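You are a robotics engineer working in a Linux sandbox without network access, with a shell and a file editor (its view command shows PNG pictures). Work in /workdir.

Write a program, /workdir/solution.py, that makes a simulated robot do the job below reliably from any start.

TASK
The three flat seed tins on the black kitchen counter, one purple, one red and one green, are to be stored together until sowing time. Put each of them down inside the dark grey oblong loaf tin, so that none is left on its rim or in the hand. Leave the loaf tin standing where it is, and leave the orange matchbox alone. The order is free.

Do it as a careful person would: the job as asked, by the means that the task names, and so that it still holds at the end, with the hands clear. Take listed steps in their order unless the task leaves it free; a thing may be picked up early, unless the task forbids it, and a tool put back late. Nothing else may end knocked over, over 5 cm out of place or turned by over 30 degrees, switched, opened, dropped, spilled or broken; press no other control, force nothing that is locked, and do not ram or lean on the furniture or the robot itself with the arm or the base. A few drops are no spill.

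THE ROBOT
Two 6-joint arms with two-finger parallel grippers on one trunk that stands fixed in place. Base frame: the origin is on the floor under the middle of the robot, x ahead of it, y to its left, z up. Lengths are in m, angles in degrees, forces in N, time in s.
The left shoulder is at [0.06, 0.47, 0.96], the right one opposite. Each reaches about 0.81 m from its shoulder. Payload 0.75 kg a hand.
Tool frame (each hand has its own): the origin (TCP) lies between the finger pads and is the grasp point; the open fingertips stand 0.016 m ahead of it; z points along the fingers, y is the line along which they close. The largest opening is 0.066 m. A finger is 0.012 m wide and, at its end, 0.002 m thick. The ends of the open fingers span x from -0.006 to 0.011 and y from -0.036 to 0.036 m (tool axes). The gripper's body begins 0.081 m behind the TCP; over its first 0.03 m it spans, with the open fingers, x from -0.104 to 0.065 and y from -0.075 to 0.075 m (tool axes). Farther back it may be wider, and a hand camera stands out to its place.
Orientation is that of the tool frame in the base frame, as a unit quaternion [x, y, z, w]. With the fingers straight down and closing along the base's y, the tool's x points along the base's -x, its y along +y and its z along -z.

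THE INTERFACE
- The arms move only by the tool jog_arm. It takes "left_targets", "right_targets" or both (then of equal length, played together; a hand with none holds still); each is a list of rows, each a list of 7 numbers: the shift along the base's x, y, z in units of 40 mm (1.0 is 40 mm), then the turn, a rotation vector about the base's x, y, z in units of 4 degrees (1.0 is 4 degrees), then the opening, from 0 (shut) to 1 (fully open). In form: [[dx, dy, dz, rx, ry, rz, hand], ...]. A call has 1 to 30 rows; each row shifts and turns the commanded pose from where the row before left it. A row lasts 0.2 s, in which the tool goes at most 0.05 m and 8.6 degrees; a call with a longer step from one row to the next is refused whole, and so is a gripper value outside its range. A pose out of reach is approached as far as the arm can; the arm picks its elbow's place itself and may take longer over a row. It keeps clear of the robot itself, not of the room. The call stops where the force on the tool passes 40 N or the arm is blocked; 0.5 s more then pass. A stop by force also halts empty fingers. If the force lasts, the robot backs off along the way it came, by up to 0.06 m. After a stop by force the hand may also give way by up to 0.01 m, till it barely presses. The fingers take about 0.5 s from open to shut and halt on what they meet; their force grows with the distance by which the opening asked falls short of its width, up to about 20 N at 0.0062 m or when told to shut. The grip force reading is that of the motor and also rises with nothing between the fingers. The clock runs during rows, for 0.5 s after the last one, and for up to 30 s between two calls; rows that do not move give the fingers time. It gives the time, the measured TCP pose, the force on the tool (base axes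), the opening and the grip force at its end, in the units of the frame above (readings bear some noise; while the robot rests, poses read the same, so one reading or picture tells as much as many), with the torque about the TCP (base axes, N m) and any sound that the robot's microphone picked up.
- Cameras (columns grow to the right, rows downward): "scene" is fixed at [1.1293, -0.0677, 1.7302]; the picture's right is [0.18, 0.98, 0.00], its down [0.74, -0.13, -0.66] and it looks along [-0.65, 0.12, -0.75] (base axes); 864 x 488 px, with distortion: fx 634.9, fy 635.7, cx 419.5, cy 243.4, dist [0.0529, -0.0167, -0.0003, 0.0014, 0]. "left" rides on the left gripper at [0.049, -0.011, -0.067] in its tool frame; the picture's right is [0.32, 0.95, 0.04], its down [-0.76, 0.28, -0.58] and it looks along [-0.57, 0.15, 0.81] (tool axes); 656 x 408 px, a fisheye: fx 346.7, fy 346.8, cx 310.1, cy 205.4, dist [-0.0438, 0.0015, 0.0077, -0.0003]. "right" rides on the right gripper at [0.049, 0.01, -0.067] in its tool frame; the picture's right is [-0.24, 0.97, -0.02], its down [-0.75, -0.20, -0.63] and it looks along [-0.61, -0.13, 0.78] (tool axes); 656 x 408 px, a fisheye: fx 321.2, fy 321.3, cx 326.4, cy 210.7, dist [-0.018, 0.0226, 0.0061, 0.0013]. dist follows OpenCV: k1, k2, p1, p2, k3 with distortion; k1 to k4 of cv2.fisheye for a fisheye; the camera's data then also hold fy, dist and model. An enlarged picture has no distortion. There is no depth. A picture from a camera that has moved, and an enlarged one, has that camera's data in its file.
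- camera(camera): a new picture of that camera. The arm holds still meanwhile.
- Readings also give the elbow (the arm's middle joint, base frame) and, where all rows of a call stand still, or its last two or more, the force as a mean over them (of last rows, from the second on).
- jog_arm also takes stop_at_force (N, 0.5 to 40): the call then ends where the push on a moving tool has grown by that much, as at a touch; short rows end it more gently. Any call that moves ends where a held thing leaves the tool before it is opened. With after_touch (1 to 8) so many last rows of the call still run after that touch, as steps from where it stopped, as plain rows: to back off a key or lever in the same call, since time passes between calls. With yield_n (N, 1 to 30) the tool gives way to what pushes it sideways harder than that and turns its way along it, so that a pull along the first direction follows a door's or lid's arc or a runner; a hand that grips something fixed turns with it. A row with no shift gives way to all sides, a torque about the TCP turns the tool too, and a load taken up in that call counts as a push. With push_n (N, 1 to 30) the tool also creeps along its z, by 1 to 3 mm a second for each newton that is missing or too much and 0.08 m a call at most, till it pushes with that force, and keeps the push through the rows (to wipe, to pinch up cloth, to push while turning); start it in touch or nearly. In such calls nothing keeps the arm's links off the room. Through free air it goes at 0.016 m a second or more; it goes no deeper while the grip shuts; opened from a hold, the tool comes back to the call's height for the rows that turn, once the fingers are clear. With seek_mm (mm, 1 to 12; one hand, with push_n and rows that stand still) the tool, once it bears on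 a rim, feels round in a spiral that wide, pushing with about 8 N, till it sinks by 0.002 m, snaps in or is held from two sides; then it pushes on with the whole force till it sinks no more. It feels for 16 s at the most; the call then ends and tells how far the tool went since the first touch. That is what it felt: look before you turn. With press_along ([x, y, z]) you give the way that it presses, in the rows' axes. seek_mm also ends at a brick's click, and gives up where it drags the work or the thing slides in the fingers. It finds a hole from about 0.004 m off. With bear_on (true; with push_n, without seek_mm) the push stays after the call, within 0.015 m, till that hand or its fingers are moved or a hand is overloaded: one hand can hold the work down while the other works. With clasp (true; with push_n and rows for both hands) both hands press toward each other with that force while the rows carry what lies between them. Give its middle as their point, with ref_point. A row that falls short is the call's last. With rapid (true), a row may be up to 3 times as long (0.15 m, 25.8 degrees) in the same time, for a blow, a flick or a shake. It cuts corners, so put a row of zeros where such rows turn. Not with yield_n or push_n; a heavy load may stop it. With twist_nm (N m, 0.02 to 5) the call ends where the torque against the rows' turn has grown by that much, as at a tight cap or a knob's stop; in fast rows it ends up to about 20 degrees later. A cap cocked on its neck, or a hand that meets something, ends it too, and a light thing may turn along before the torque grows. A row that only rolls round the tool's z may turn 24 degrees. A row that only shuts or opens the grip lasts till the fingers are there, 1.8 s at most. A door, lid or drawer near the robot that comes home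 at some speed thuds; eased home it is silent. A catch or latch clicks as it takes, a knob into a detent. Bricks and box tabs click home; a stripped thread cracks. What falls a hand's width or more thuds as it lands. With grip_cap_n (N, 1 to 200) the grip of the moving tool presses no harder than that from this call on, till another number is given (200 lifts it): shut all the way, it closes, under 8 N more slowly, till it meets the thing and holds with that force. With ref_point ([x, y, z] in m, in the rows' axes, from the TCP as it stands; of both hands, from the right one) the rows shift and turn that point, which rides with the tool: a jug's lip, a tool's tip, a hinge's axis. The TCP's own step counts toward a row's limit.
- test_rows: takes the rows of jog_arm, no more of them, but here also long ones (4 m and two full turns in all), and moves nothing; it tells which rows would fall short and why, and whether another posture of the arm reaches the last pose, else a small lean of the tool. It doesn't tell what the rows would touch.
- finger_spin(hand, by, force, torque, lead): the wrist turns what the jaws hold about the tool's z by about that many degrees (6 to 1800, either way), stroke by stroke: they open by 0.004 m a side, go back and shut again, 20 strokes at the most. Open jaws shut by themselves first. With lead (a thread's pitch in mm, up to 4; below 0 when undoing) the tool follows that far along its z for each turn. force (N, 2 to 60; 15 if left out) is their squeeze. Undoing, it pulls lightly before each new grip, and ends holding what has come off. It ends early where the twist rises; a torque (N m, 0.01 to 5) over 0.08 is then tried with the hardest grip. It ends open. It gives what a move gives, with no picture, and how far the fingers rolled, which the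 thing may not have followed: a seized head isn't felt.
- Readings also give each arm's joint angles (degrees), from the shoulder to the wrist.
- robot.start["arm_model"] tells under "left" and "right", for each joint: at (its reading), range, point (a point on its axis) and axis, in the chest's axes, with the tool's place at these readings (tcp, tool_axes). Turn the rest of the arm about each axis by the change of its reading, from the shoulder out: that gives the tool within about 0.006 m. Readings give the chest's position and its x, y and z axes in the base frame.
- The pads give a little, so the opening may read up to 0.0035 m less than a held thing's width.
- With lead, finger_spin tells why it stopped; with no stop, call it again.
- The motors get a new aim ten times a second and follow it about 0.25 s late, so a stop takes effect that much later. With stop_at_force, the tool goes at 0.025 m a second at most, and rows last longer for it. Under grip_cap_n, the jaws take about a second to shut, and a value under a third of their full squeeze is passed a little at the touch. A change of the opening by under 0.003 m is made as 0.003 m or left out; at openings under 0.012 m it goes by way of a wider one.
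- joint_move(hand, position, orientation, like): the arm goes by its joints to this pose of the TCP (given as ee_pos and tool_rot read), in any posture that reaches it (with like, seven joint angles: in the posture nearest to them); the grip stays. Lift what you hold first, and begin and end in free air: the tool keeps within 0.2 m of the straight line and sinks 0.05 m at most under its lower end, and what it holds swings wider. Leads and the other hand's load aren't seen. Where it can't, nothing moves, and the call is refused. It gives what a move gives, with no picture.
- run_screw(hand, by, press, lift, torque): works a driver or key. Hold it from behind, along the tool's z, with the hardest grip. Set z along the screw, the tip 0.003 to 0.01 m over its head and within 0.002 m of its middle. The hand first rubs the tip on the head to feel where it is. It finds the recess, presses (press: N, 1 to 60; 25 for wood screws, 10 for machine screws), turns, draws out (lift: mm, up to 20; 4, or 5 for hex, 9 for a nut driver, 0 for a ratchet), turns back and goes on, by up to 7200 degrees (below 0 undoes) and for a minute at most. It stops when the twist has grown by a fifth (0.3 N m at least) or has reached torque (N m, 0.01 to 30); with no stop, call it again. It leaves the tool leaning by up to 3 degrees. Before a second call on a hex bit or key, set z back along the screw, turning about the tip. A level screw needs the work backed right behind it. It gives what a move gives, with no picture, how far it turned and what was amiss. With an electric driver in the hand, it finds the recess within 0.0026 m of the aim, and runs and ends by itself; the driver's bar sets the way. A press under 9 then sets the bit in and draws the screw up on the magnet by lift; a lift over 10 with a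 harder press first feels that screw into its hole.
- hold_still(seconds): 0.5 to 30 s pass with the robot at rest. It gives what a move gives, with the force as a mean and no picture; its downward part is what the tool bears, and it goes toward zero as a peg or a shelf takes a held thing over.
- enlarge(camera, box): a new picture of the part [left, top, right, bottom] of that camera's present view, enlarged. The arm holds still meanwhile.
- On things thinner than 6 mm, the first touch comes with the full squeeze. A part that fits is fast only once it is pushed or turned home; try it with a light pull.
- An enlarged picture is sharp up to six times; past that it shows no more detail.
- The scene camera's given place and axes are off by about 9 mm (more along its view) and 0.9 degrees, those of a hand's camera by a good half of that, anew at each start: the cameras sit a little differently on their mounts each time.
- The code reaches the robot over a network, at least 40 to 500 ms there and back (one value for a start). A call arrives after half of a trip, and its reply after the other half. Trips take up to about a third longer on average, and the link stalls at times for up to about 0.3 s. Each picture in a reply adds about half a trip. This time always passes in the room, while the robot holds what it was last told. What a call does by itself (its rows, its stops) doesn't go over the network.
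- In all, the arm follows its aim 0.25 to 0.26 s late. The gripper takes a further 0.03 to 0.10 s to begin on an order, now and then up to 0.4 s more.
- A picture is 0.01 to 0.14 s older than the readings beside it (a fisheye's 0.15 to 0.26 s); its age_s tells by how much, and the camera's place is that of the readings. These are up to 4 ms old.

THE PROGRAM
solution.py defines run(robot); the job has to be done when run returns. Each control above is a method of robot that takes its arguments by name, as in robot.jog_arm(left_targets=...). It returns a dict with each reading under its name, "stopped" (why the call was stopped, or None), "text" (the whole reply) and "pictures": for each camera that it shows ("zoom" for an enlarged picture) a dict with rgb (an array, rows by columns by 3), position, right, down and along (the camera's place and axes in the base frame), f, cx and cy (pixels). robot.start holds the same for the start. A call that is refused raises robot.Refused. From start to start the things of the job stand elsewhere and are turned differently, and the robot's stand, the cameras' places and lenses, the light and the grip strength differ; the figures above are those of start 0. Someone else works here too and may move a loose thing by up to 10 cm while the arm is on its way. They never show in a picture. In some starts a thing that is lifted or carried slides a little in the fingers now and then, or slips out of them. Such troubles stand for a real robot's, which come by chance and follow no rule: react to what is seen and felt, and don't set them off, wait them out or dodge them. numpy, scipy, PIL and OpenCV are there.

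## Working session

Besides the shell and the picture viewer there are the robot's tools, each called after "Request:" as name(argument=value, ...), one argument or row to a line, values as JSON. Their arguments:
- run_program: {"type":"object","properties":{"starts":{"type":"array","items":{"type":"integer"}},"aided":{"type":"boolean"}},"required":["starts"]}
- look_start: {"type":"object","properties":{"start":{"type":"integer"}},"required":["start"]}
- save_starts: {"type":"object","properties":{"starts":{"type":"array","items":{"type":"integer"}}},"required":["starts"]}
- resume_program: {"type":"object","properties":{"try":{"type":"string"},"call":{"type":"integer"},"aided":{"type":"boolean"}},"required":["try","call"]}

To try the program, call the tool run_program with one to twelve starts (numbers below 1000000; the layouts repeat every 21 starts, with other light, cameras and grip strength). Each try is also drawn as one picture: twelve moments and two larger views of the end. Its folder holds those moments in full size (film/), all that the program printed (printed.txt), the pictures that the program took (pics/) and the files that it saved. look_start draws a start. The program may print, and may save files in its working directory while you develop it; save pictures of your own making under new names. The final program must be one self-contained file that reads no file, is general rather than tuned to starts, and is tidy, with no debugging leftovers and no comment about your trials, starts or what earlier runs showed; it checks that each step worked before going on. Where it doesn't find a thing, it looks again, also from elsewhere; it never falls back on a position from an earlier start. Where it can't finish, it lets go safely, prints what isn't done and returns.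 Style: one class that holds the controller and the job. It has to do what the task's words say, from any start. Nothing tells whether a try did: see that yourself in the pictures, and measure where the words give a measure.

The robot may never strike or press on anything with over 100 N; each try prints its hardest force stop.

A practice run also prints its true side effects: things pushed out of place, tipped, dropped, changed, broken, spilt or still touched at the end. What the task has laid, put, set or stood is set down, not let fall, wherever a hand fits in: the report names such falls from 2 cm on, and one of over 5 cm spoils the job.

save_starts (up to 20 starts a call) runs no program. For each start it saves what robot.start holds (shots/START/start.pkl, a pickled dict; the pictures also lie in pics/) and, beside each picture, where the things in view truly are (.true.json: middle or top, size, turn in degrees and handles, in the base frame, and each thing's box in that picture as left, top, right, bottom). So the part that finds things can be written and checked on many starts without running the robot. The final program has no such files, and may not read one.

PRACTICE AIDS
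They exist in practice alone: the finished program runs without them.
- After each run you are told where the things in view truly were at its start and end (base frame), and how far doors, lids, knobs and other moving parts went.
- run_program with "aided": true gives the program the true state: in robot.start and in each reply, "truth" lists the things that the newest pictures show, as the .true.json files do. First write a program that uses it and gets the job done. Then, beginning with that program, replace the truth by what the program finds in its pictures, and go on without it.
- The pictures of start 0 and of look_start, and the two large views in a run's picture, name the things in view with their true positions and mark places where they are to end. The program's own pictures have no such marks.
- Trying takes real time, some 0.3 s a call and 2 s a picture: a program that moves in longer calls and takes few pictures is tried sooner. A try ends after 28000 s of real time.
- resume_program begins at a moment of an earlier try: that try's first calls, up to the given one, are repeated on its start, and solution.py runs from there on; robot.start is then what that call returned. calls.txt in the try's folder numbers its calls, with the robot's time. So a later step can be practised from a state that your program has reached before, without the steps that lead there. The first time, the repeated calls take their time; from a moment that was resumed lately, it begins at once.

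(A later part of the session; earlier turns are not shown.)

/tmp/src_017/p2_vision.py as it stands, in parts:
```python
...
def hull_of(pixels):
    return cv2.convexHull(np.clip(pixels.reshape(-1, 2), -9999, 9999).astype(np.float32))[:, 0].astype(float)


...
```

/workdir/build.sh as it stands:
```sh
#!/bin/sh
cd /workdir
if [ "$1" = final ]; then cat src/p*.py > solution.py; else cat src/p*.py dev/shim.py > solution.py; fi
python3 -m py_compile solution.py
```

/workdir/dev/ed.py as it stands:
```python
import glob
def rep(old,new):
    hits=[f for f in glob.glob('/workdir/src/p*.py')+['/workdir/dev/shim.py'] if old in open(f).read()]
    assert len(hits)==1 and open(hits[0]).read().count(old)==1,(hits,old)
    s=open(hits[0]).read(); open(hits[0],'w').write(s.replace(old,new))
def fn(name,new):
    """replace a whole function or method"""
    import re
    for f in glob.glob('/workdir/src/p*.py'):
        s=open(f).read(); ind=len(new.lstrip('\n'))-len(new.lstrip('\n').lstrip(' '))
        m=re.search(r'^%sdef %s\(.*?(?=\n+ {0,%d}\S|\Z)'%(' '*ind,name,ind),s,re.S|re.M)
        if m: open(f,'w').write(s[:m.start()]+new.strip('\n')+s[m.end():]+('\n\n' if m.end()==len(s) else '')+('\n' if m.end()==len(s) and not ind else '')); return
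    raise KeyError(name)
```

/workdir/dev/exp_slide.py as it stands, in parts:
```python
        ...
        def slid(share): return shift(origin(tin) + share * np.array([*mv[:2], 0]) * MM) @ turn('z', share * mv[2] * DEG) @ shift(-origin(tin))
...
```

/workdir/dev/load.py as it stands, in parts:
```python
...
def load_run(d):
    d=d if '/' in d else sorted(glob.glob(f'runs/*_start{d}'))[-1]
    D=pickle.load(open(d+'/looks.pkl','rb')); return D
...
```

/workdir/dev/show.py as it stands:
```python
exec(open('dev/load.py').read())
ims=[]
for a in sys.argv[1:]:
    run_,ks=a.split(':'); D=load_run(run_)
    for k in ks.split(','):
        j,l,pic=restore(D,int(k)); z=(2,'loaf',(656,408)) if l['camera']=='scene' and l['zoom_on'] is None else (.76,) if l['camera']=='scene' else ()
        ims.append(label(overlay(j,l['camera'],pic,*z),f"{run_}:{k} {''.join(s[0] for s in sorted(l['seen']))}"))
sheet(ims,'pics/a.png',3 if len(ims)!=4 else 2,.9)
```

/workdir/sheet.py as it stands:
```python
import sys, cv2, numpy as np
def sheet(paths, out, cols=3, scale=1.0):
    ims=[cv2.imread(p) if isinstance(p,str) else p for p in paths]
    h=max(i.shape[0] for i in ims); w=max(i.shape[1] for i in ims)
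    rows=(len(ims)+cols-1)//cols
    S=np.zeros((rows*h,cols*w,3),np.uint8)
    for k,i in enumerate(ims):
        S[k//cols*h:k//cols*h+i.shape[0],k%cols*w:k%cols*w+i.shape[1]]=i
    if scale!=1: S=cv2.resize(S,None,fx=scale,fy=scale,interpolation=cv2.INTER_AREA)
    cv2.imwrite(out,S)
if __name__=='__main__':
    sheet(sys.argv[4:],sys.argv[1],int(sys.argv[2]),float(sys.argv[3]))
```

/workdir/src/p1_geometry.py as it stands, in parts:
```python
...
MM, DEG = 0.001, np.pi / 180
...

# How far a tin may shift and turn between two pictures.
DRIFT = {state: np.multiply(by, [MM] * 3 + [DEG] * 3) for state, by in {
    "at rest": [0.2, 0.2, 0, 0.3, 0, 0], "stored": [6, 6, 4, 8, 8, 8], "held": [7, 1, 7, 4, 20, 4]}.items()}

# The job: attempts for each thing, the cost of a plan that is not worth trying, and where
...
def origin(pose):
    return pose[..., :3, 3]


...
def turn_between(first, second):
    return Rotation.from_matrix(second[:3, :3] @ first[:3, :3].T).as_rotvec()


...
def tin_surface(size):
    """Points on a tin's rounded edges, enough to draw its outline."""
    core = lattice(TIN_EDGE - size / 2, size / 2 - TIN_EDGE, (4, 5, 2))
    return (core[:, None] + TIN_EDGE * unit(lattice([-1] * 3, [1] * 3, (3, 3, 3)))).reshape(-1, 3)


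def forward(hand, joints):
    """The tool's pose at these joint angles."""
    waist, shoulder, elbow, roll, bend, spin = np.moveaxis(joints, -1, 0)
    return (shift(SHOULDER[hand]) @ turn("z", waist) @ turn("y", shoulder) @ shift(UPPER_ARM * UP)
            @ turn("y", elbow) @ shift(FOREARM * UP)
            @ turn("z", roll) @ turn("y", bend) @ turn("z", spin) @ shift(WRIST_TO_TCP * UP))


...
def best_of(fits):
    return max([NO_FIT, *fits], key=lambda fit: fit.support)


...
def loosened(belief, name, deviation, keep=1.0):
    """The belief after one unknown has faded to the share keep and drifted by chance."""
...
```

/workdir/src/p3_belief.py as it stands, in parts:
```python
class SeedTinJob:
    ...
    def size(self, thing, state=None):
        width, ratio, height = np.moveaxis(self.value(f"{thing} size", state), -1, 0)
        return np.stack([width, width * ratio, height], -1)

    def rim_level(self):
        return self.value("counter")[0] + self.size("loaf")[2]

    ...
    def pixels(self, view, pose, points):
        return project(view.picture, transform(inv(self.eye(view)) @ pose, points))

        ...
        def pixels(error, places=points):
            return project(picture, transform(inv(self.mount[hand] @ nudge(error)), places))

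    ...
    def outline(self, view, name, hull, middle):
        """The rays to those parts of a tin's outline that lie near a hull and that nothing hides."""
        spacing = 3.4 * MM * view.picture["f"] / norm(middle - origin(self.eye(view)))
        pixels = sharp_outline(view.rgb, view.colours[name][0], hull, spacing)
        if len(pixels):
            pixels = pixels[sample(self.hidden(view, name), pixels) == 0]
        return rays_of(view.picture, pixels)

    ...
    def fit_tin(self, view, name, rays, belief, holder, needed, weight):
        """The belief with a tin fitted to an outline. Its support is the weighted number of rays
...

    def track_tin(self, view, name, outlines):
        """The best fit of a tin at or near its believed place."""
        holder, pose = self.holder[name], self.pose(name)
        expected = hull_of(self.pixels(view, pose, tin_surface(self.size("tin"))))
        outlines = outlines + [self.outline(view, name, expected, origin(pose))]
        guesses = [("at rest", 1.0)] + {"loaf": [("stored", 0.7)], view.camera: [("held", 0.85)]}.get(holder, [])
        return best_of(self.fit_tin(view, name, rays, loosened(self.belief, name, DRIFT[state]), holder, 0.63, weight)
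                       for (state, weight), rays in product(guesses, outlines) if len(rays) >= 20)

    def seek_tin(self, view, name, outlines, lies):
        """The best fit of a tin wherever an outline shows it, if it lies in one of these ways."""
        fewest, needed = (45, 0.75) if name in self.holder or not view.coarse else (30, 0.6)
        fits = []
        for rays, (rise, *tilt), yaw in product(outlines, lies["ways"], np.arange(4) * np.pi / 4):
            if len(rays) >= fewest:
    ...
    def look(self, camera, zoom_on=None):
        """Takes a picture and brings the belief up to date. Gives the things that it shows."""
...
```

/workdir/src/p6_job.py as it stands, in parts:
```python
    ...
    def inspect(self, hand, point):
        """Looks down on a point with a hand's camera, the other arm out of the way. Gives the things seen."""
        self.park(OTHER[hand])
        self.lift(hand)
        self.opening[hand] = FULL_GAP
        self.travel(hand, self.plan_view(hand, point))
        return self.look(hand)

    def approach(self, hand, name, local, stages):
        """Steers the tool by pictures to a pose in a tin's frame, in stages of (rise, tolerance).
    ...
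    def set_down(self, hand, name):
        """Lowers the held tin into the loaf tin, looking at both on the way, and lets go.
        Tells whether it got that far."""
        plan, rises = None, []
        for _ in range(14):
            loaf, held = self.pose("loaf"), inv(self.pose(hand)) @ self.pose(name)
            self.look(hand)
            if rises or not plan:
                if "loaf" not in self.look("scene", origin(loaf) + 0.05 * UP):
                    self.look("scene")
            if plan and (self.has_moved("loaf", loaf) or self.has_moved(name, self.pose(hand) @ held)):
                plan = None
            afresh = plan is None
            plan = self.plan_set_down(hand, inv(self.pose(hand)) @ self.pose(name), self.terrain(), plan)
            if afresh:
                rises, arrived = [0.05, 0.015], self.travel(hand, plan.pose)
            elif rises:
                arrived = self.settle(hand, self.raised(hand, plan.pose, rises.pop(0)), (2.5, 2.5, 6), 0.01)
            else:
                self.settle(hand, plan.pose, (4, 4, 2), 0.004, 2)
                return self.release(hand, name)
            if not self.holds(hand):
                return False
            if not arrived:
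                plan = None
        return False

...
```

```bash
cd /workdir && awk '/STORE green/{c++} c==1' runs/018_start40/log.txt | sed -n '/pick True/,$p' | sed 's/err loaf.*| g/   g/; s/| tin.*//' | grep -v "err loaf" | cut -c1-170 | head -90
```

```text
pick True
 look 31 #73 left  ['green', 'loaf', 'purple'] g/44/30/0 g/50/46/0 g/44/31/2 g/50/39/0 p/21/20/0 p/21/14/0 L/27/0.85/1 t0.2
         g 2.1 -1.9 -0.5 tilt 0 0 
 look 32 #74 scene zoom ['green', 'loaf', 'purple', 'red'] L/92/1.0/0 g/43/43/0 g/43/43/0 p/44/41/0 p/44/42/0 p/44/29/0 p/44/30/0 r/70/68/0 r/72/70/0 r/70/48/0 r/72/49/0 
         g 2.0 -1.7 -0.8 tilt 0 0 
  put 7.0 -45.7 2.2 -38.3 2.4 cost 11 tin z 34 held 5.3 0.1 8.7 pitch -38
   move #75 l z 142 e_tool -1.0 1.2 -1.2 dz 1.7 q [-54  57  20 -13  58  24] F -18.6 24.5 -8.4 gap 54.4 
 look 33 #76 left  ['green', 'loaf'] g/45/30/0 g/50/43/1 g/45/32/2 g/50/38/0 L/30/0.97/0 t0.2
         g 0.1 0.7 -0.9 tilt 11 11 
 look 34 #77 scene zoom ['green', 'loaf', 'purple', 'red'] L/65/1.0/0 g/29/29/0 g/31/30/0 p/44/43/0 p/44/43/0 p/44/30/0 p/44/30/0 r/70/66/0 r/71/70/0 r/70/46/0 r/71/49/0 
         g 0.2 0.1 -0.9 tilt 11 11 
  put 6.7 -45.1 2.3 -38.3 2.0 cost 11 tin z 34 held 5.5 0.1 8.7 pitch -38
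   move #78 l z 94 e_tool 4.7 0.1 1.2 dz -4.0 q [-54  60  22 -14  60  25] F -19.9 27.5 -8.1 gap 54.4 
   move #79 l z 94 e_tool 0.8 1.8 -0.9 dz 0.2 q [-54  60  21 -13  59  25] F -5.0 7.4 -0.1 gap 54.4 
 look 35 #80 left  ['green', 'purple'] g/46/0/0 g/50/42/0 g/46/32/2 g/50/36/0 p/50/31/0 p/40/38/0 p/50/22/5 p/40/27/0 L/0/0.0/0 t0.2
         g 0.6 0.6 -0.8 tilt 6 6 
 look 36 #81 scene zoom ['green', 'loaf', 'purple', 'red'] L/66/1.0/0 p/45/45/0 p/44/44/0 p/45/31/0 p/44/31/0 g/28/28/0 g/27/27/0 r/42/40/0 r/42/41/0 r/42/28/0 r/42/29/0 
         g 0.6 0.4 -0.9 tilt 6 6 
  put 6.9 -45.6 1.9 -38.4 2.1 cost 11 tin z 34 held 5.4 0.0 8.7 pitch -38
   move #82 l z 60 e_tool -3.4 0.0 -2.9 dz 4.4 q [-54  63  21 -14  60  26] F -6.3 8.5 0.6 gap 54.4 
 look 37 #83 left  ['green', 'purple'] g/40/0/0 g/26/23/0 g/40/28/1 g/26/21/0 p/23/18/0 p/20/15/0 p/23/15/1 p/20/14/1 L/0/0.0/0 t0.2
         g 1.1 -2.5 3.2 tilt 4 15 
  put 8.5 -46.9 3.7 -38.9 4.3 cost 14 tin z 41 held 1.4 -0.1 8.1 pitch -55
  !! 84 jog_arm stopped in row 5 (left hand): the force on the tool passed its limit at 40 N (the readings are from after the stop); the commanded pose is now the measure
   move #85 l z 143 e_tool 47.4 -5.0 42.6 dz -63.9 q [-54  62  21 -14  60  26] F 3.4 -4.8 -1.5 gap 54.4 STOPPED
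stop(force)
  !! 86 jog_arm stopped in row 5 (left hand): the force on the tool passed its limit at 40 N (the readings are from after the stop); the commanded pose is now the measure
   move #87 l z 143 e_tool 33.7 -2.2 28.4 dz -44.1 q [-54  60  22 -13  59  25] F 13.1 -18.6 6.6 gap 54.4 STOPPED
stop(force)
   move #88 l z 143 e_tool -1.8 -1.1 0.7 dz 0.7 q [-54  58  19 -14  59  24] F 17.0 -23.1 4.6 gap 54.4 
   move #89 l z 143 e_tool 0.0 0.3 0.7 dz -0.4 q [-55  55  26 -10  54  23] F 22.0 -30.2 8.3 gap 54.4 
 look 38 #90 left  ['green', 'loaf'] g/44/0/0 g/39/30/3 g/44/30/2 g/39/27/1 L/51/0.9/1 t0.2
         g 1.3 -2.8 -3.6 tilt 12 20 
 look 39 #91 scene zoom ['loaf', 'purple', 'red'] L/63/1.0/0 g/27/0/9 p/44/43/0 p/44/42/0 p/44/30/0 p/44/29/0 r/70/67/0 r/72/70/0 r/70/47/0 r/72/49/0 t0.2
  put 10.2 -50.0 0.4 -45.2 0.6 cost 14 tin z 41 held 6.0 -0.3 12.5 pitch -67
   move #92 l z 143 e_tool -0.9 0.8 -1.6 dz 1.7 q [-53  51  34 -22  47  31] F 21.2 -28.5 6.6 gap 54.4 
 look 40 #93 left  ['green', 'loaf'] g/46/0/0 g/39/0/1 g/46/35/1 g/39/0/0 L/40/1.0/0 t0.3
         g 1.6 -1.5 -8.7 tilt 16 3 
 look 41 #94 scene zoom ['loaf', 'purple', 'red'] L/61/1.0/0 g/27/0/1 p/44/43/0 p/44/43/0 p/44/30/0 p/44/30/0 r/70/66/0 r/72/70/0 r/70/46/0 r/72/49/0 t0.2
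  put 9.7 -50.9 1.4 -46.2 0.1 cost 11 tin z 36 held 10.9 0.0 14.2 pitch -54
   move #95 l z 143 e_tool 0.5 0.5 -0.1 dz -0.3 q [-54  51  36 -23  44  31] F 21.6 -27.0 5.5 gap 54.4 
 look 42 #96 left  ['green', 'loaf'] g/46/40/0 g/45/42/0 g/46/34/0 g/45/35/0 L/37/1.0/0 t0.1
         g 1.5 -0.8 -9.1 tilt 17 3 
 look 43 #97 scene zoom ['loaf', 'purple', 'red'] L/61/1.0/0 g/29/0/1 p/44/43/0 p/44/42/0 p/44/30/0 p/44/29/0 r/70/66/0 r/72/71/0 r/70/46/0 r/72/50/0 t0.2
  put 9.4 -51.7 1.1 -46.3 -0.0 cost 11 tin z 36 held 10.9 0.1 14.3 pitch -54
   move #98 l z 104 e_tool 1.2 0.6 1.3 dz -1.7 q [-53  54  36 -24  46  33] F -12.1 15.9 -2.8 gap 54.4 
 look 44 #99 left  ['green', 'purple'] g/46/40/0 g/45/42/0 g/46/34/0 g/45/35/0 p/45/31/0 p/34/32/0 p/45/20/5 p/34/23/0 L/0/0.0/0 t0.2
         g 1.5 -0.1 -8.0 tilt 13 4 
 look 45 #100 scene zoom ['loaf', 'purple', 'red'] L/68/1.0/0 p/44/43/0 p/44/44/0 p/44/30/0 p/44/31/0 g/28/0/1 r/44/41/0 r/45/44/0 r/44/29/0 r/45/31/0 t0.2
  put 9.4 -51.7 1.1 -46.3 -0.0 cost 11 tin z 36 held 10.9 0.2 14.4 pitch -54
   move #101 l z 69 e_tool -0.7 -0.6 -0.8 dz 1.1 q [-53  57  36 -24  47  34] F -10.0 13.5 0.1 gap 54.4 
 look 46 #102 left  ['green'] g/39/0/0 g/39/23/1 L/0/0.0/0 t0.2
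         g 1.5 -0.1 -3.8 tilt 9 20 
  put 9.9 -50.1 0.3 -46.0 -0.1 cost 14 tin z 41 held 7.0 0.4 11.7 pitch -67
   move #103 l z 143 e_tool -2.2 0.2 -1.1 dz 2.5 q [-54  51  35 -23  46  31] F 7.8 -8.2 -3.6 gap 54.4 
   move #104 l z 143 e_tool 2.4 -0.3 2.1 dz -3.2 q [-53  52  34 -24  47  32] F -18.5 23.6 -7.9 gap 54.4 
 look 47 #105 left  ['green', 'loaf'] g/46/0/0 g/39/29/0 g/46/36/1 g/39/24/0 L/40/1.0/0 t0.3
         g 1.5 -0.7 -8.8 tilt 16 2 
 look 48 #106 scene zoom ['loaf', 'purple', 'red'] L/61/1.0/0 g/29/0/1 p/44/43/0 p/44/43/0 p/44/30/0 p/44/30/0 r/70/68/0 r/72/71/0 r/70/47/0 r/72/50/0 t0.2
  put 7.8 -49.9 0.5 -45.3 1.2 cost 11 tin z 37 held 10.9 0.3 14.2 pitch -54
   move #107 l z 143 e_tool -1.8 1.5 -0.3 dz 1.7 q [-53  52  34 -22  47  32] F 21.6 -24.8 5.7 gap 54.4 
 look 49 #108 left  ['green', 'loaf'] g/46/41/0 g/45/42/0 g/46/35/0 g/45/36/0 L/37/1.0/0 t0.1
         g 1.3 -0.5 -9.2 tilt 16 4 
 look 50 #109 scene zoom ['loaf', 'purple', 'red'] L/62/1.0/0 g/29/0/1 p/44/42/0 p/44/42/0 p/44/30/0 p/44/30/0 r/70/67/0 r/72/70/0 r/70/47/0 r/72/49/0 t0.2
  put 7.7 -50.1 0.6 -45.6 1.0 cost 11 tin z 37 held 10.9 0.4 14.3 pitch -54
   move #110 l z 105 e_tool 2.4 -1.8 2.2 dz -3.4 q [-53  54  35 -23  47  33] F -1.1 2.5 3.1 gap 54.4 
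 look 51 #111 left  ['green', 'purple'] g/44/42/0 g/45/42/0 g/44/36/0 g/45/36/0 p/40/31/0 p/33/32/0 p/40/21/1 p/33/23/0 L/0/0.0/0 t0.2
         g 1.3 0.2 -8.1 tilt 12 5 
 look 52 #112 scene zoom ['loaf', 'purple', 'red'] L/69/1.0/0 p/44/43/0 p/44/43/0 p/44/30/0 p/44/30/0 g/29/0/1 r/45/41/0 r/45/44/0 r/45/29/0 r/45/31/0 t0.2
  put 8.0 -49.9 0.6 -45.7 0.9 cost 11 tin z 37 held 10.9 0.4 14.4 pitch -54
   move #113 l z 70 e_tool -0.2 -1.0 0.5 dz -0.2 q [-53  57  35 -24  48  34] F -17.9 22.9 -4.6 gap 54.4 
 look 53 #114 left  ['green'] g/36/0/0 g/36/24/1 L/0/0.0/0 t0.1
         g 0.8 -0.1 -3.9 tilt 9 21 
  put 9.5 -51.2 0.1 -46.3 -0.1 cost 14 tin z 41 held 7.3 0.5 11.7 pitch -68
   move #115 l z 143 e_tool -4.0 1.3 -2.0 dz 4.5 q [-53  52  34 -22  46  31] F 6.4 -6.8 -3.8 gap 54.4 
   move #116 l z 143 e_tool -1.5 -1.4 -1.2 dz 1.8 q [-53  51  35 -24  45  32] F 20.2 -27.6 6.2 gap 54.4 
 look 54 #117 left  ['green', 'loaf'] g/44/0/0 g/37/28/0 g/44/35/1 g/37/24/0 L/35/1.0/0 t0.3
         g 1.3 -0.4 -8.5 tilt 16 3 
 look 55 #118 scene zoom ['loaf', 'purple', 'red'] L/63/1.0/0 g/29/0/1 p/44/42/0 p/44/42/0 p/44/30/0 p/44/30/0 r/70/67/0 r/72/70/0 r/70/47/0 r/72/49/0 t0.2
  put 9.3 -51.3 1.3 -46.1 -0.3 cost 11 tin z 36 held 11.0 0.6 14.2 pitch -54
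   move #119 l z 143 e_tool 2.8 0.6 1.1 dz -2.8 q [-53  51  35 -23  45  31] F -14.0 20.1 -5.0 gap 54.4 
put False
   move #120 l z 143 e_tool -0.1 -1.8 -2.2 dz 1.8 q [-57  31  61  32  67 -60] F 12.1 -17.8 3.0 gap 54.4 
   move #121 l z 38 e_tool 2.2 -0.9 1.0 dz -2.1 q [-57  35  76  39  51 -72] F 0.2 -3.5 5.8 gap 54.4 
   fingers #122 62.4 -> 62.2 0.0 tin 55.1 74.8 19.6
   move #123 l z 118 e_tool 0.6 1.3 -2.5 dz 1.6 q [-57  31  66  33  63 -62] F -0.8 0.7 -8.8 gap 62.2 
 look 56 #124 scene  ['green', 'loaf', 'purple', 'red'] L/92/1.0/0 p/41/36/0 p/43/37/0 p/41/25/0 p/43/26/0 r/67/57/0 r/71/60/0 r/67/40/0 r/71/42/0 FLAT/g/68/47/0 t0.4
         g 1.5 -1.0 -0.2 tilt 0 0 
```

```bash
cd /workdir && python3 dev/show.py 36:22,24,31,38 40:35,37,38,40,46
```

```text
(no output)
```

View /workdir/pics/a.png

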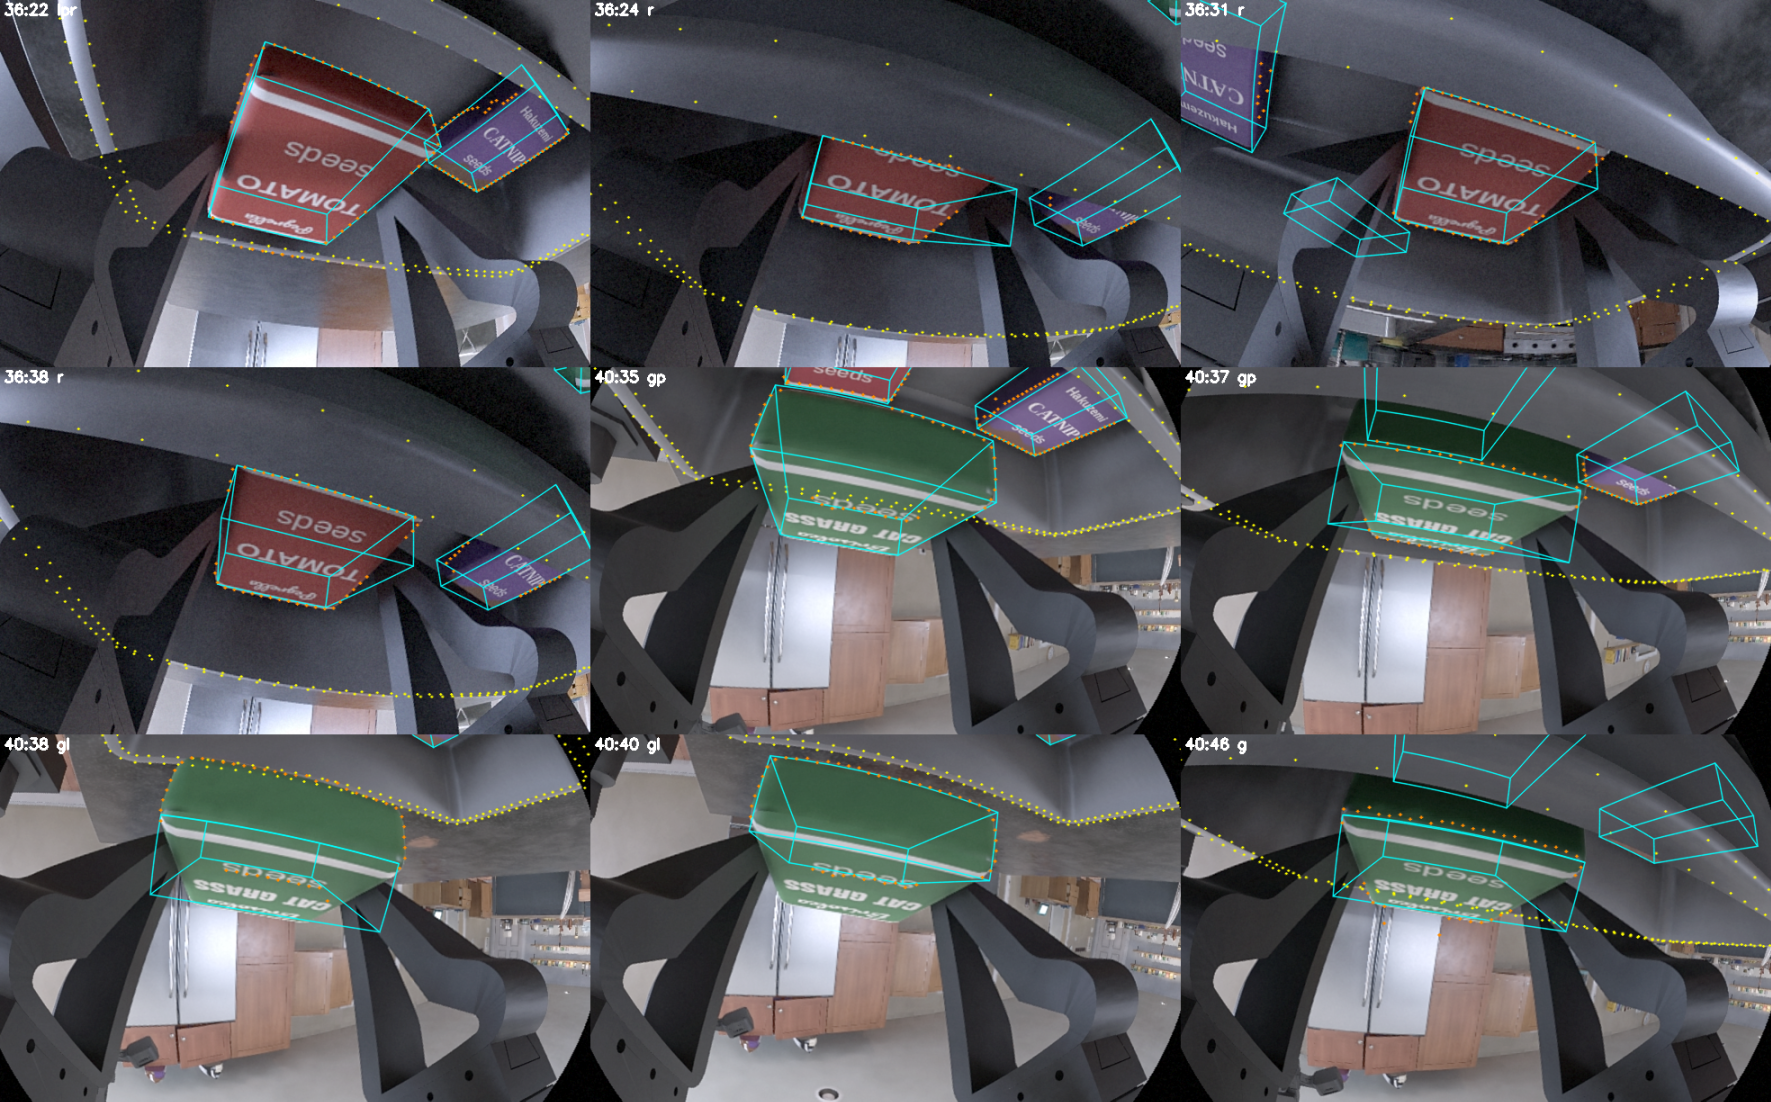

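```bash
cd /workdir && cat > /tmp/e4.py <<'EOF'
exec(open('/workdir/dev/ed.py').read())
fn('track_tin','''    def track_tin(self, view, name, outlines):
        """The best fit of a tin at or near its believed place. Below the rim, the loaf tin's wall
        hides too much of a held tin to tell whether it has slid."""
        holder, pose = self.holder[name], self.pose(name)
        expected = hull_of(self.pixels(view, pose, tin_surface(self.size("tin"))))
        outlines = [rays for rays in outlines + [self.outline(view, name, expected, origin(pose))] if len(rays) >= 20]
        guesses = [AT_REST]
        if holder == "loaf":
            guesses.append(NUDGED)
        if holder == view.camera and pose[2, 3] > self.rim_level() - 0.012:
            guesses.append(SLID)
        return best_of(self.fit_tin(view, name, rays, loosened(self.belief, name, guess["drift"]), holder, 0.63,
                                    guess["weight"]) for guess, rays in product(guesses, outlines))
''')
rep('''# How far a tin may shift and turn between two pictures.
DRIFT = {state: np.multiply(by, [MM] * 3 + [DEG] * 3) for state, by in {
    "at rest": [0.2, 0.2, 0, 0.3, 0, 0], "stored": [6, 6, 4, 8, 8, 8], "held": [7, 1, 7, 4, 20, 4]}.items()}
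''','''# What may have become of a tin between two pictures: how far it may have shifted and turned,
# and how readily that is believed.
MM_AND_DEG = np.repeat([MM, DEG], 3)
AT_REST = {"drift": [0.2, 0.2, 0, 0.3, 0, 0] * MM_AND_DEG, "weight": 1.0}
NUDGED = {"drift": [6, 6, 4, 8, 8, 8] * MM_AND_DEG, "weight": 0.7}
SLID = {"drift": [7, 1, 7, 4, 20, 4] * MM_AND_DEG, "weight": 0.8}
''')
rep('''            self.look(hand)
            if rises or not plan:
                if "loaf"''','''            if rises or not plan:
                self.look(hand)
                if "loaf"''')
EOF
python3 /tmp/e4.py; ./build.sh; sed -n '/STORE green/,$p' runs/018_start37/log.txt | sed 's/err loaf.*| g/   g/; s/| tin.*//' | grep -v "err loaf" | grep -v '!!' | cut -c1-150 | head -90; sed -n '1,/pick False/p' runs/018_start54/log.txt | cut -c1-150
```

```text
STORE green
   move #63 r z 120 e_tool 0.6 0.2 -1.1 dz 1.3 q [ 40  43  46   6  55 133] F -18.9 -16.9 -5.9 gap 65.3 
 look 28 #64 right  ['green'] g/65/63/1 g/64/63/1 L/0/0.0/0 t0.1
         g -0.5 -2.0 0.2 tilt 0 0 
  grip left 0.3 -38.0 0.0 1.6 0.8 cost 996 onward [ 991. 1015. 1025. 1069. 1011. 1019. 1011.]
  grip right -0.8 28.0 0.1 -2.1 -0.5 cost 6 onward [4. 2. 0. 0. 0. 2. 6.]
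   move #66 r z 120 e_tool 0.4 -0.5 -1.1 dz 1.2 q [  55   55   25  -28   80 -110] F -7.9 -11.0 -2.7 gap 65.3 
   move #67 r z 76 e_tool -1.2 0.6 1.6 dz -2.0 q [  55   58   27  -29   79 -108] F -11.8 -18.2 -3.2 gap 65.3 
 look 29 #68 right  ['green'] g/77/76/1 g/76/75/1 L/0/0.0/0 t0.1
         g -0.4 -2.1 0.2 tilt 0 0 
   move #69 r z 39 e_tool 2.1 -2.6 -4.2 dz 4.8 q [  53   65   20  -28   81 -109] F -16.4 -19.5 -2.8 gap 65.3 
   move #70 r z 39 e_tool -0.9 -2.8 -0.2 dz -0.2 q [  53   65   21  -28   80 -109] F 2.1 2.5 -5.7 gap 65.3 
   move #72 r z 39 e_tool 1.9 -0.4 -0.6 dz 1.4 q [  52   64   21  -28   80 -109] F 13.3 15.4 4.5 gap 65.3 STOPPED
stop(force)
pick False
   move #73 r z 120 e_tool 4.8 -2.4 -4.7 dz 6.8 q [  53   59   17  -28   82 -113] F 22.9 29.4 7.9 gap 65.3 
 look 30 #74 scene  ['green', 'loaf', 'purple', 'red'] L/92/1.0/0 p/79/73/1 p/78/71/1 p/79/51/0 p/78/50/0 r/73/61/0 r/75/62/0 r/73/43/0 r/75/44/0 g/75
         g -0.5 -2.0 0.2 tilt 0 0 
STORE green
   move #75 r z 120 e_tool 0.1 2.1 -2.0 dz 1.5 q [  48   43   46  -22   60 -128] F 19.0 23.3 6.3 gap 65.3 
 look 31 #76 right  ['green'] g/78/77/0 g/77/76/0 L/0/0.0/0 t0.1
         g -0.5 -2.0 0.3 tilt 0 0 
  grip left 0.5 -38.0 0.0 1.8 0.8 cost 1027 onward [1023. 1047. 1054. 1030. 1039. 1018. 1041.]
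  grip right -0.5 27.7 0.1 -2.2 -0.6 cost 6 onward [5. 3. 1. 0. 0. 2. 5.]
   move #77 r z 120 e_tool 1.4 -0.4 -2.6 dz 3.0 q [  54   54   27  -28   78 -110] F -17.8 -27.7 -10.4 gap 65.3 
   move #78 r z 76 e_tool 4.1 -1.2 -6.0 dz 7.3 q [  54   57   27  -28   78 -108] F 2.9 4.8 6.6 gap 65.3 
 look 32 #79 right  ['green'] g/77/76/0 g/77/76/0 L/0/0.0/0 t0.1
         g -0.5 -2.0 0.3 tilt 0 0 
   move #80 r z 39 e_tool 0.5 1.4 0.2 dz 0.1 q [  52   64   22  -27   80 -109] F -21.7 -27.8 -5.9 gap 65.3 
 look 33 #81 right  ['green'] g/77/76/1 g/76/74/1 L/0/0.0/0 t0.1
         g -0.4 -1.9 0.3 tilt 0 0 
   move #82 r z 16 e_tool -1.4 0.5 -0.0 dz -0.6 q [  51   69   18  -27   81 -110] F -23.4 -27.9 -2.2 gap 65.5 
 look 34 #83 right  ['green'] g/60/59/0 g/59/58/1 L/0/0.0/0 t0.1
         g -0.3 -1.8 0.3 tilt 0 0 
   fingers #84 0.0 -> 58.5 24.3 tin 58.7 79.8 18.5
   move #86 r z 144 e_tool -64.4 18.9 92.7 dz -114.4 q [  51   66   19  -28   80 -111] F -9.8 -13.0 -6.3 gap 58.5 STOPPED
stop(force)
   move #88 r z 144 e_tool -63.1 19.9 89.2 dz -111.0 q [  51   65   20  -28   80 -111] F -12.7 -15.0 -6.9 gap 58.5 STOPPED
stop(force)
   move #90 r z 144 e_tool -58.0 19.8 81.7 dz -102.0 q [  51   64   21  -28   80 -111] F 19.4 24.2 5.3 gap 58.5 STOPPED
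stop(force)
   move #92 r z 144 e_tool -46.1 16.5 63.8 dz -80.3 q [  52   62   22  -28   79 -112] F 11.2 12.8 2.5 gap 58.5 STOPPED
stop(force)
   move #93 r z 144 e_tool 2.7 0.7 -3.3 dz 4.1 q [  52   57   16  -28   81 -115] F -4.9 -7.1 -10.3 gap 58.5 
pick True
 look 35 #94 right  ['green'] g/54/53/1 g/54/53/1 g/54/46/0 g/54/46/0 L/0/0.0/0 t0.2
         g -0.7 -0.8 -1.4 tilt 11 11 
 look 36 #95 scene zoom ['green', 'loaf', 'purple', 'red'] L/92/1.0/0 g/47/46/1 g/46/45/1 p/79/0/3 p/78/73/2 p/79/47/3 p/78/52/0 r/76/73/1 r/78/76/1 r
         g -0.5 -1.9 -1.7 tilt 11 11 
  put -0.7 -24.7 172.4 23.2 14.5 cost 7 tin z 30 held 7.2 0.0 10.1 pitch 28
   move #97 r z 145 e_tool 169.5 -119.8 43.6 dz -4.0 q [  51   56   19  -28   79 -110] F 16.7 21.6 9.1 gap 58.5 STOPPED
stop(force)
   move #99 r z 145 e_tool 164.0 -119.2 49.9 dz -11.6 q [  51   55   22  -28   79 -105] F 14.2 18.4 7.3 gap 58.5 STOPPED
stop(force)
   move #101 r z 145 e_tool -2.2 -1.7 4.1 dz -5.0 q [ 21  31  60   6  61 131] F 19.3 8.2 2.7 gap 58.3 
 look 37 #102 right  ['green', 'loaf', 'red'] g/50/0/1 g/52/0/1 g/50/42/0 g/52/43/0 r/28/27/0 r/28/28/0 r/28/19/0 r/28/20/0 L/34/1.0/0 t0.2
         g -0.8 0.3 -0.0 tilt 16 16 
 look 38 #103 scene zoom ['green', 'loaf', 'purple', 'red'] L/68/1.0/0 g/34/30/1 g/36/31/1 p/78/0/1 p/78/74/1 p/78/50/4 p/78/52/0 r/34/32/0 r/34/33/0 
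         g -0.1 -0.3 -0.3 tilt 15 16 
  put -0.2 -23.8 172.6 22.8 14.6 cost 8 tin z 31 held 8.7 -0.0 12.6 pitch 29
   move #104 r z 89 e_tool -3.9 -1.1 5.6 dz -6.8 q [ 21  32  69   7  51 130] F 3.0 1.7 6.7 gap 58.3 
   move #105 r z 89 e_tool -2.2 -0.9 1.1 dz -2.0 q [ 21  31  70   7  51 129] F 19.3 7.0 0.8 gap 58.3 
 look 39 #106 right  ['green', 'loaf', 'red'] g/51/47/0 g/50/48/0 g/51/40/0 g/50/41/0 r/38/36/0 r/38/38/0 r/38/26/0 r/38/27/0 L/40/1.0/0 t0.2
         g -0.6 -0.6 -0.4 tilt 16 16 
 look 40 #107 scene zoom ['green', 'loaf', 'purple', 'red'] L/67/1.0/0 g/34/30/0 g/34/31/0 p/57/0/0 p/56/49/0 p/57/33/2 p/56/34/0 r/30/29/0 r/31/31/0 
         g -0.4 -0.4 -0.4 tilt 16 16 
  put -0.1 -23.8 172.4 22.9 14.4 cost 8 tin z 31 held 8.9 -0.1 12.5 pitch 29
   move #108 r z 54 e_tool -1.3 -0.9 2.7 dz -3.2 q [ 21  33  73   7  46 128] F 2.6 1.4 6.6 gap 58.3 
 look 41 #109 right  ['green', 'red'] g/50/46/0 g/50/46/0 g/50/39/0 g/50/40/0 r/38/37/1 r/36/36/1 r/38/26/0 r/36/25/0 L/0/0.0/0 t0.2
         g -0.4 -0.3 0.3 tilt 16 16 
  put -0.3 -23.9 172.3 22.9 14.1 cost 8 tin z 31 held 8.9 -0.1 12.6 pitch 29
   move #110 r z 39 e_tool 3.4 1.5 -3.8 dz 5.1 q [ 21  33  75   9  43 128] F 6.2 1.7 10.2 gap 58.3 
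   move #111 r z 39 e_tool 1.0 1.4 -1.2 dz 1.8 q [ 21  33  75   9  43 128] F -3.3 -1.8 5.2 gap 58.3 
   fingers #112 65.3 -> 65.3 0.3 tin 58.7 79.8 18.4
put True
   move #113 r z 120 e_tool -0.4 -0.6 -0.8 dz 0.5 q [ 21  30  65   6  57 130] F -0.1 0.2 -10.0 gap 65.3 
   move #114 r z 127 e_tool -1.4 0.0 4.5 dz -4.6 q [ 20  32  60  10  60 134] F -20.9 -7.0 -7.0 gap 65.3 
 look 42 #115 right  ['green', 'loaf', 'purple', 'red'] g/82/69/1 g/77/70/1 g/82/48/1 g/77/49/0 p/31/25/3 p/31/27/1 p/31/20/1 p/31/21/1 r/54/51/4 r/54
         g -0.5 -0.1 -1.1 tilt 0 1 
   move #116 r z 258 e_tool 0.7 -0.7 -4.0 dz 4.0 q [  0 -10  80  -2 106   1] F 4.1 0.7 -5.8 gap 65.3 
 look 43 #117 scene  ['green', 'loaf', 'purple', 'red'] L/92/1.0/0 g/77/59/1 g/80/58/1 g/77/47/2 g/80/46/3 p/35/31/0 p/37/32/0 p/35/22/0 p/37/23/0 r/4
         g -0.7 0.1 -0.8 tilt 0 2 
 look 0 #3 scene  ['green', 'loaf', 'purple', 'red'] L/92/1.0/1 FLAT/p/75/49/0 FLAT/r/74/59/1 FLAT/g/42/31/0 t1.9
STORE purple
   move #4 r z 120 e_tool 0.1 1.2 0.9 dz -0.5 q [ 20  32  61  24 106  40] F -19.2 -6.8 -8.1 gap 66.1 
  mount right -2.4 0.4 13.5 True
 look 1 #5 right  ['purple'] p/73/71/2 L/0/0.0/0 t0.4
      err loaf 14.5 11.6 1.0 -0.3 size -2.6 -1.0 -1.9 | p -0.8 0.4 0.1 tilt 0 0 | tin 55.6 75.3 18.3
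  grip left -0.5 40.0 8.6 -5.7 -12.0 cost 2062 onward [15. 14. 14. 24. 14.  8.  7.]
  grip right -0.1 28.0 0.0 0.0 0.1 cost 1 onward [6. 6. 4. 8. 3. 0. 2.]
   move #6 r z 120 e_tool 0.4 -0.3 -0.0 dz 0.2 q [ 45  33  60 -23 106 -58] F 16.1 14.5 3.7 gap 66.1 
   move #7 r z 76 e_tool -0.6 0.4 -0.9 dz 0.5 q [ 45  34  67 -22  99 -55] F 4.3 2.8 6.4 gap 66.1 
 look 2 #8 right  ['purple'] p/55/50/2 L/0/0.0/0 t0.1
      err loaf 9.4 7.1 0.6 -0.4 size -2.2 -0.9 -1.9 | p -1.2 0.0 0.1 tilt 0 0 | tin 55.7 75.4 18.3
   move #9 r z 39 e_tool -0.4 -0.1 -1.1 dz 0.7 q [ 43  32  77 -22  89 -54] F 14.7 14.7 0.5 gap 66.1 
 look 3 #10 right  ['purple'] p/58/55/2 p/55/52/2 L/0/0.0/0 t0.1
      err loaf 6.5 5.1 2.0 -0.4 size -2.6 -1.2 -1.9 | p -1.1 0.5 0.2 tilt 0 0 | tin 55.4 75.1 18.3
   move #11 r z 39 e_tool 1.2 0.2 -0.3 dz 0.9 q [ 43  30  79 -22  87 -54] F 13.0 11.5 -0.1 gap 66.1 
 look 4 #12 right  ['purple'] p/59/57/2 p/57/56/1 L/0/0.0/0 t0.1
      err loaf 4.9 4.7 2.1 -0.4 size -2.5 -1.2 -1.9 | p -1.2 0.5 0.2 tilt 0 0 | tin 55.4 75.1 18.4
   move #13 r z 16 e_tool -0.2 -0.5 -0.5 dz 0.4 q [ 42  30  83 -23  82 -53] F 3.0 3.7 6.4 gap 66.1 
 look 5 #14 right  ['purple'] p/51/51/1 p/50/49/1 L/0/0.0/0 t0.1
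      err loaf 4.2 5.4 1.3 -0.4 size -2.1 -0.9 -1.9 | p -1.3 0.1 0.2 tilt 0 0 | tin 55.5 75.4 18.3
pick False
```

```bash
cd /workdir && cat > dev/t_stops.py <<'EOF'
exec(open('dev/load.py').read())
for d in sorted(sum([glob.glob(g) for g in sys.argv[1:]],[])):
    D=load_run(d)
    for m in D.get('moves',[]):
        if not m['ok']:
            h=m['hand']; G=forward(h,m['goal']); w=lambda q: (norm(origin(forward(h,q))-origin(G))+0.1*norm(turn_between(forward(h,q),G)))/MM
            print(d[5:],m['n'],'elbow %.0f'%(m['q'][2]/DEG),'way %.0f gain %.1f'%(w(m['q0']),w(m['q0'])-w(m['q'])),'dq',(m['q']-m['q0'])/DEG,'holds',m['holds'])
EOF
python3 dev/t_stops.py 'runs/017*' 'runs/018*'; grep -h '!!' runs/017*/log.txt runs/018*/log.txt | sed 's/[0-9]\+/N/g' | sort | uniq -c
```

```text
017_start21 94 elbow 31 way 156 gain 136.3 dq [ -0.2 -10.1   0.1   0.9  -1.7  -4. ] holds False
017_start27 17 elbow 62 way 128 gain 74.7 dq [-0.1 -3.  -9.7  1.7 12.  -3.6] holds False
017_start27 78 elbow 19 way 147 gain 109.2 dq [-0.1 -9.6  2.1 -0.8 -2.5 -3. ] holds False
017_start27 93 elbow 35 way 146 gain 99.9 dq [-0.1 -8.4  1.  -0.7 -1.6 -2.8] holds False
017_start27 144 elbow 30 way 147 gain 142.9 dq [ -0.1 -10.5  -1.4  -0.5  -1.6  -4.3] holds False
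017_start32 63 elbow 22 way 281 gain 59.1 dq [-0.7 -5.6  8.6  3.5 -3.3 25.2] holds False
017_start32 65 elbow 22 way 222 gain 0.5 dq [-0.   0.  -0.2  0.2  0.1  0.2] holds False
017_start32 96 elbow 23 way 80 gain 1.0 dq [ 0.  -0.3  0.3  0.2 -0.5 -0.3] holds False
017_start32 98 elbow 24 way 79 gain 17.5 dq [-0.6 -1.7  1.4  1.6  0.5  2.6] holds False
017_start33 31 elbow 23 way 110 gain 15.7 dq [ 0.  -1.3  0.1 -0.3  0.2  0.5] holds False
017_start33 34 elbow 24 way 44 gain 5.1 dq [ 0.5 -1.6  2.1 -1.1 -1.5  1.1] holds False
017_start38 16 elbow 75 way 124 gain 46.9 dq [-0.1 -2.4 -5.7 -1.3  7.7  2.3] holds False
017_start39 28 elbow 18 way 101 gain 6.6 dq [ 0.  -0.5 -0.1  0.3  0.2 -0.2] holds False
017_start39 57 elbow 11 way 72 gain -21.1 dq [-0.   0.8  6.5 -0.6  1.9  0.7] holds True
017_start39 87 elbow 39 way 138 gain 136.2 dq [ 0.2 -8.6 -5.  -1.   3.3  4.4] holds False
018_start23 44 elbow 49 way 138 gain 70.1 dq [-0.2 -3.6 -6.5  0.7  6.7  1.6] holds False
018_start24 32 elbow 25 way 103 gain 2.3 dq [-0.  -0.5  0.5  0.  -0.  -0. ] holds False
018_start24 90 elbow 18 way 87 gain 38.9 dq [-0.1 -2.6 -0.3  0.3  0.1 -0.4] holds False
018_start24 92 elbow 18 way 48 gain 23.5 dq [-0.  -1.8  0.7 -0.1 -1.1 -0.1] holds False
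018_start24 95 elbow 18 way 49 gain 0.8 dq [-0.  -0.5  0.   0.   0.   0.1] holds False
018_start28 19 elbow 53 way 373 gain 241.0 dq [  3.2  23.8 -31.4  -3.1 -12.2  31.5] holds False
018_start29 15 elbow 92 way 130 gain 94.7 dq [ -0.3  -6.2 -11.7  -2.6  15.6   8.6] holds False
018_start36 139 elbow 40 way 139 gain 131.8 dq [  0.1  -5.4 -13.6  -0.2  11.9  -1.8] holds False
018_start37 72 elbow 21 way 4 gain 1.5 dq [-0.2 -0.3  0.2 -0.2  0.2 -0.3] holds False
018_start37 86 elbow 19 way 154 gain 17.2 dq [-0.  -2.5  2.1  0.  -0.6 -0.7] holds True
018_start37 88 elbow 20 way 137 gain 3.4 dq [ 0.  -0.8  0.9 -0.  -0.1 -0.3] holds True
018_start37 90 elbow 21 way 133 gain 9.9 dq [-0.  -1.   0.3 -0.1  0.2 -0.5] holds True
018_start37 92 elbow 22 way 123 gain 26.0 dq [ 0.1 -2.7  1.3 -0.3 -0.8 -0.4] holds True
018_start37 97 elbow 19 way 364 gain -2.2 dq [-0.6 -1.4  3.9  0.3 -1.5  5.6] holds True
018_start37 99 elbow 22 way 366 gain -4.5 dq [-0.5 -0.6  2.3  0.5 -1.   5. ] holds True
018_start40 85 elbow 21 way 94 gain 17.6 dq [-0.1 -1.3  0.1  0.7 -0.1 -0.7] holds True
018_start40 87 elbow 22 way 76 gain 23.2 dq [ 0.  -1.9  0.6  0.2 -0.6 -0.2] holds True
018_start40 149 elbow 20 way 97 gain 4.0 dq [ 0.  -0.8  0.8  0.6 -0.2 -0.2] holds True
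018_start40 151 elbow 20 way 93 gain 17.6 dq [-0.  -1.  -0.6  0.3  0.1 -0.4] holds True
018_start54 35 elbow 22 way 18 gain 1.2 dq [ 0.1 -0.9  2.1 -1.  -0.7  0.7] holds True
      1   !! N jog_arm None ['right hand out of reach, approached as far as the arm can: row N (row N: the arm is stretched; short by N.N m and N.N degrees)']
      8   !! N jog_arm stopped in row N (left hand): the force on the tool passed its limit at N N (the readings are from after the stop); the commanded pose is now the measured one []
      3   !! N jog_arm stopped in row N (left hand): the held thing left the tool; the commanded pose is now the measured one []
     16   !! N jog_arm stopped in row N (right hand): the force on the tool passed its limit at N N (the readings are from after the stop); the commanded pose is now the measured one []
      8   !! N jog_arm stopped in row N (right hand): the held thing left the tool; the commanded pose is now the measured one []
```

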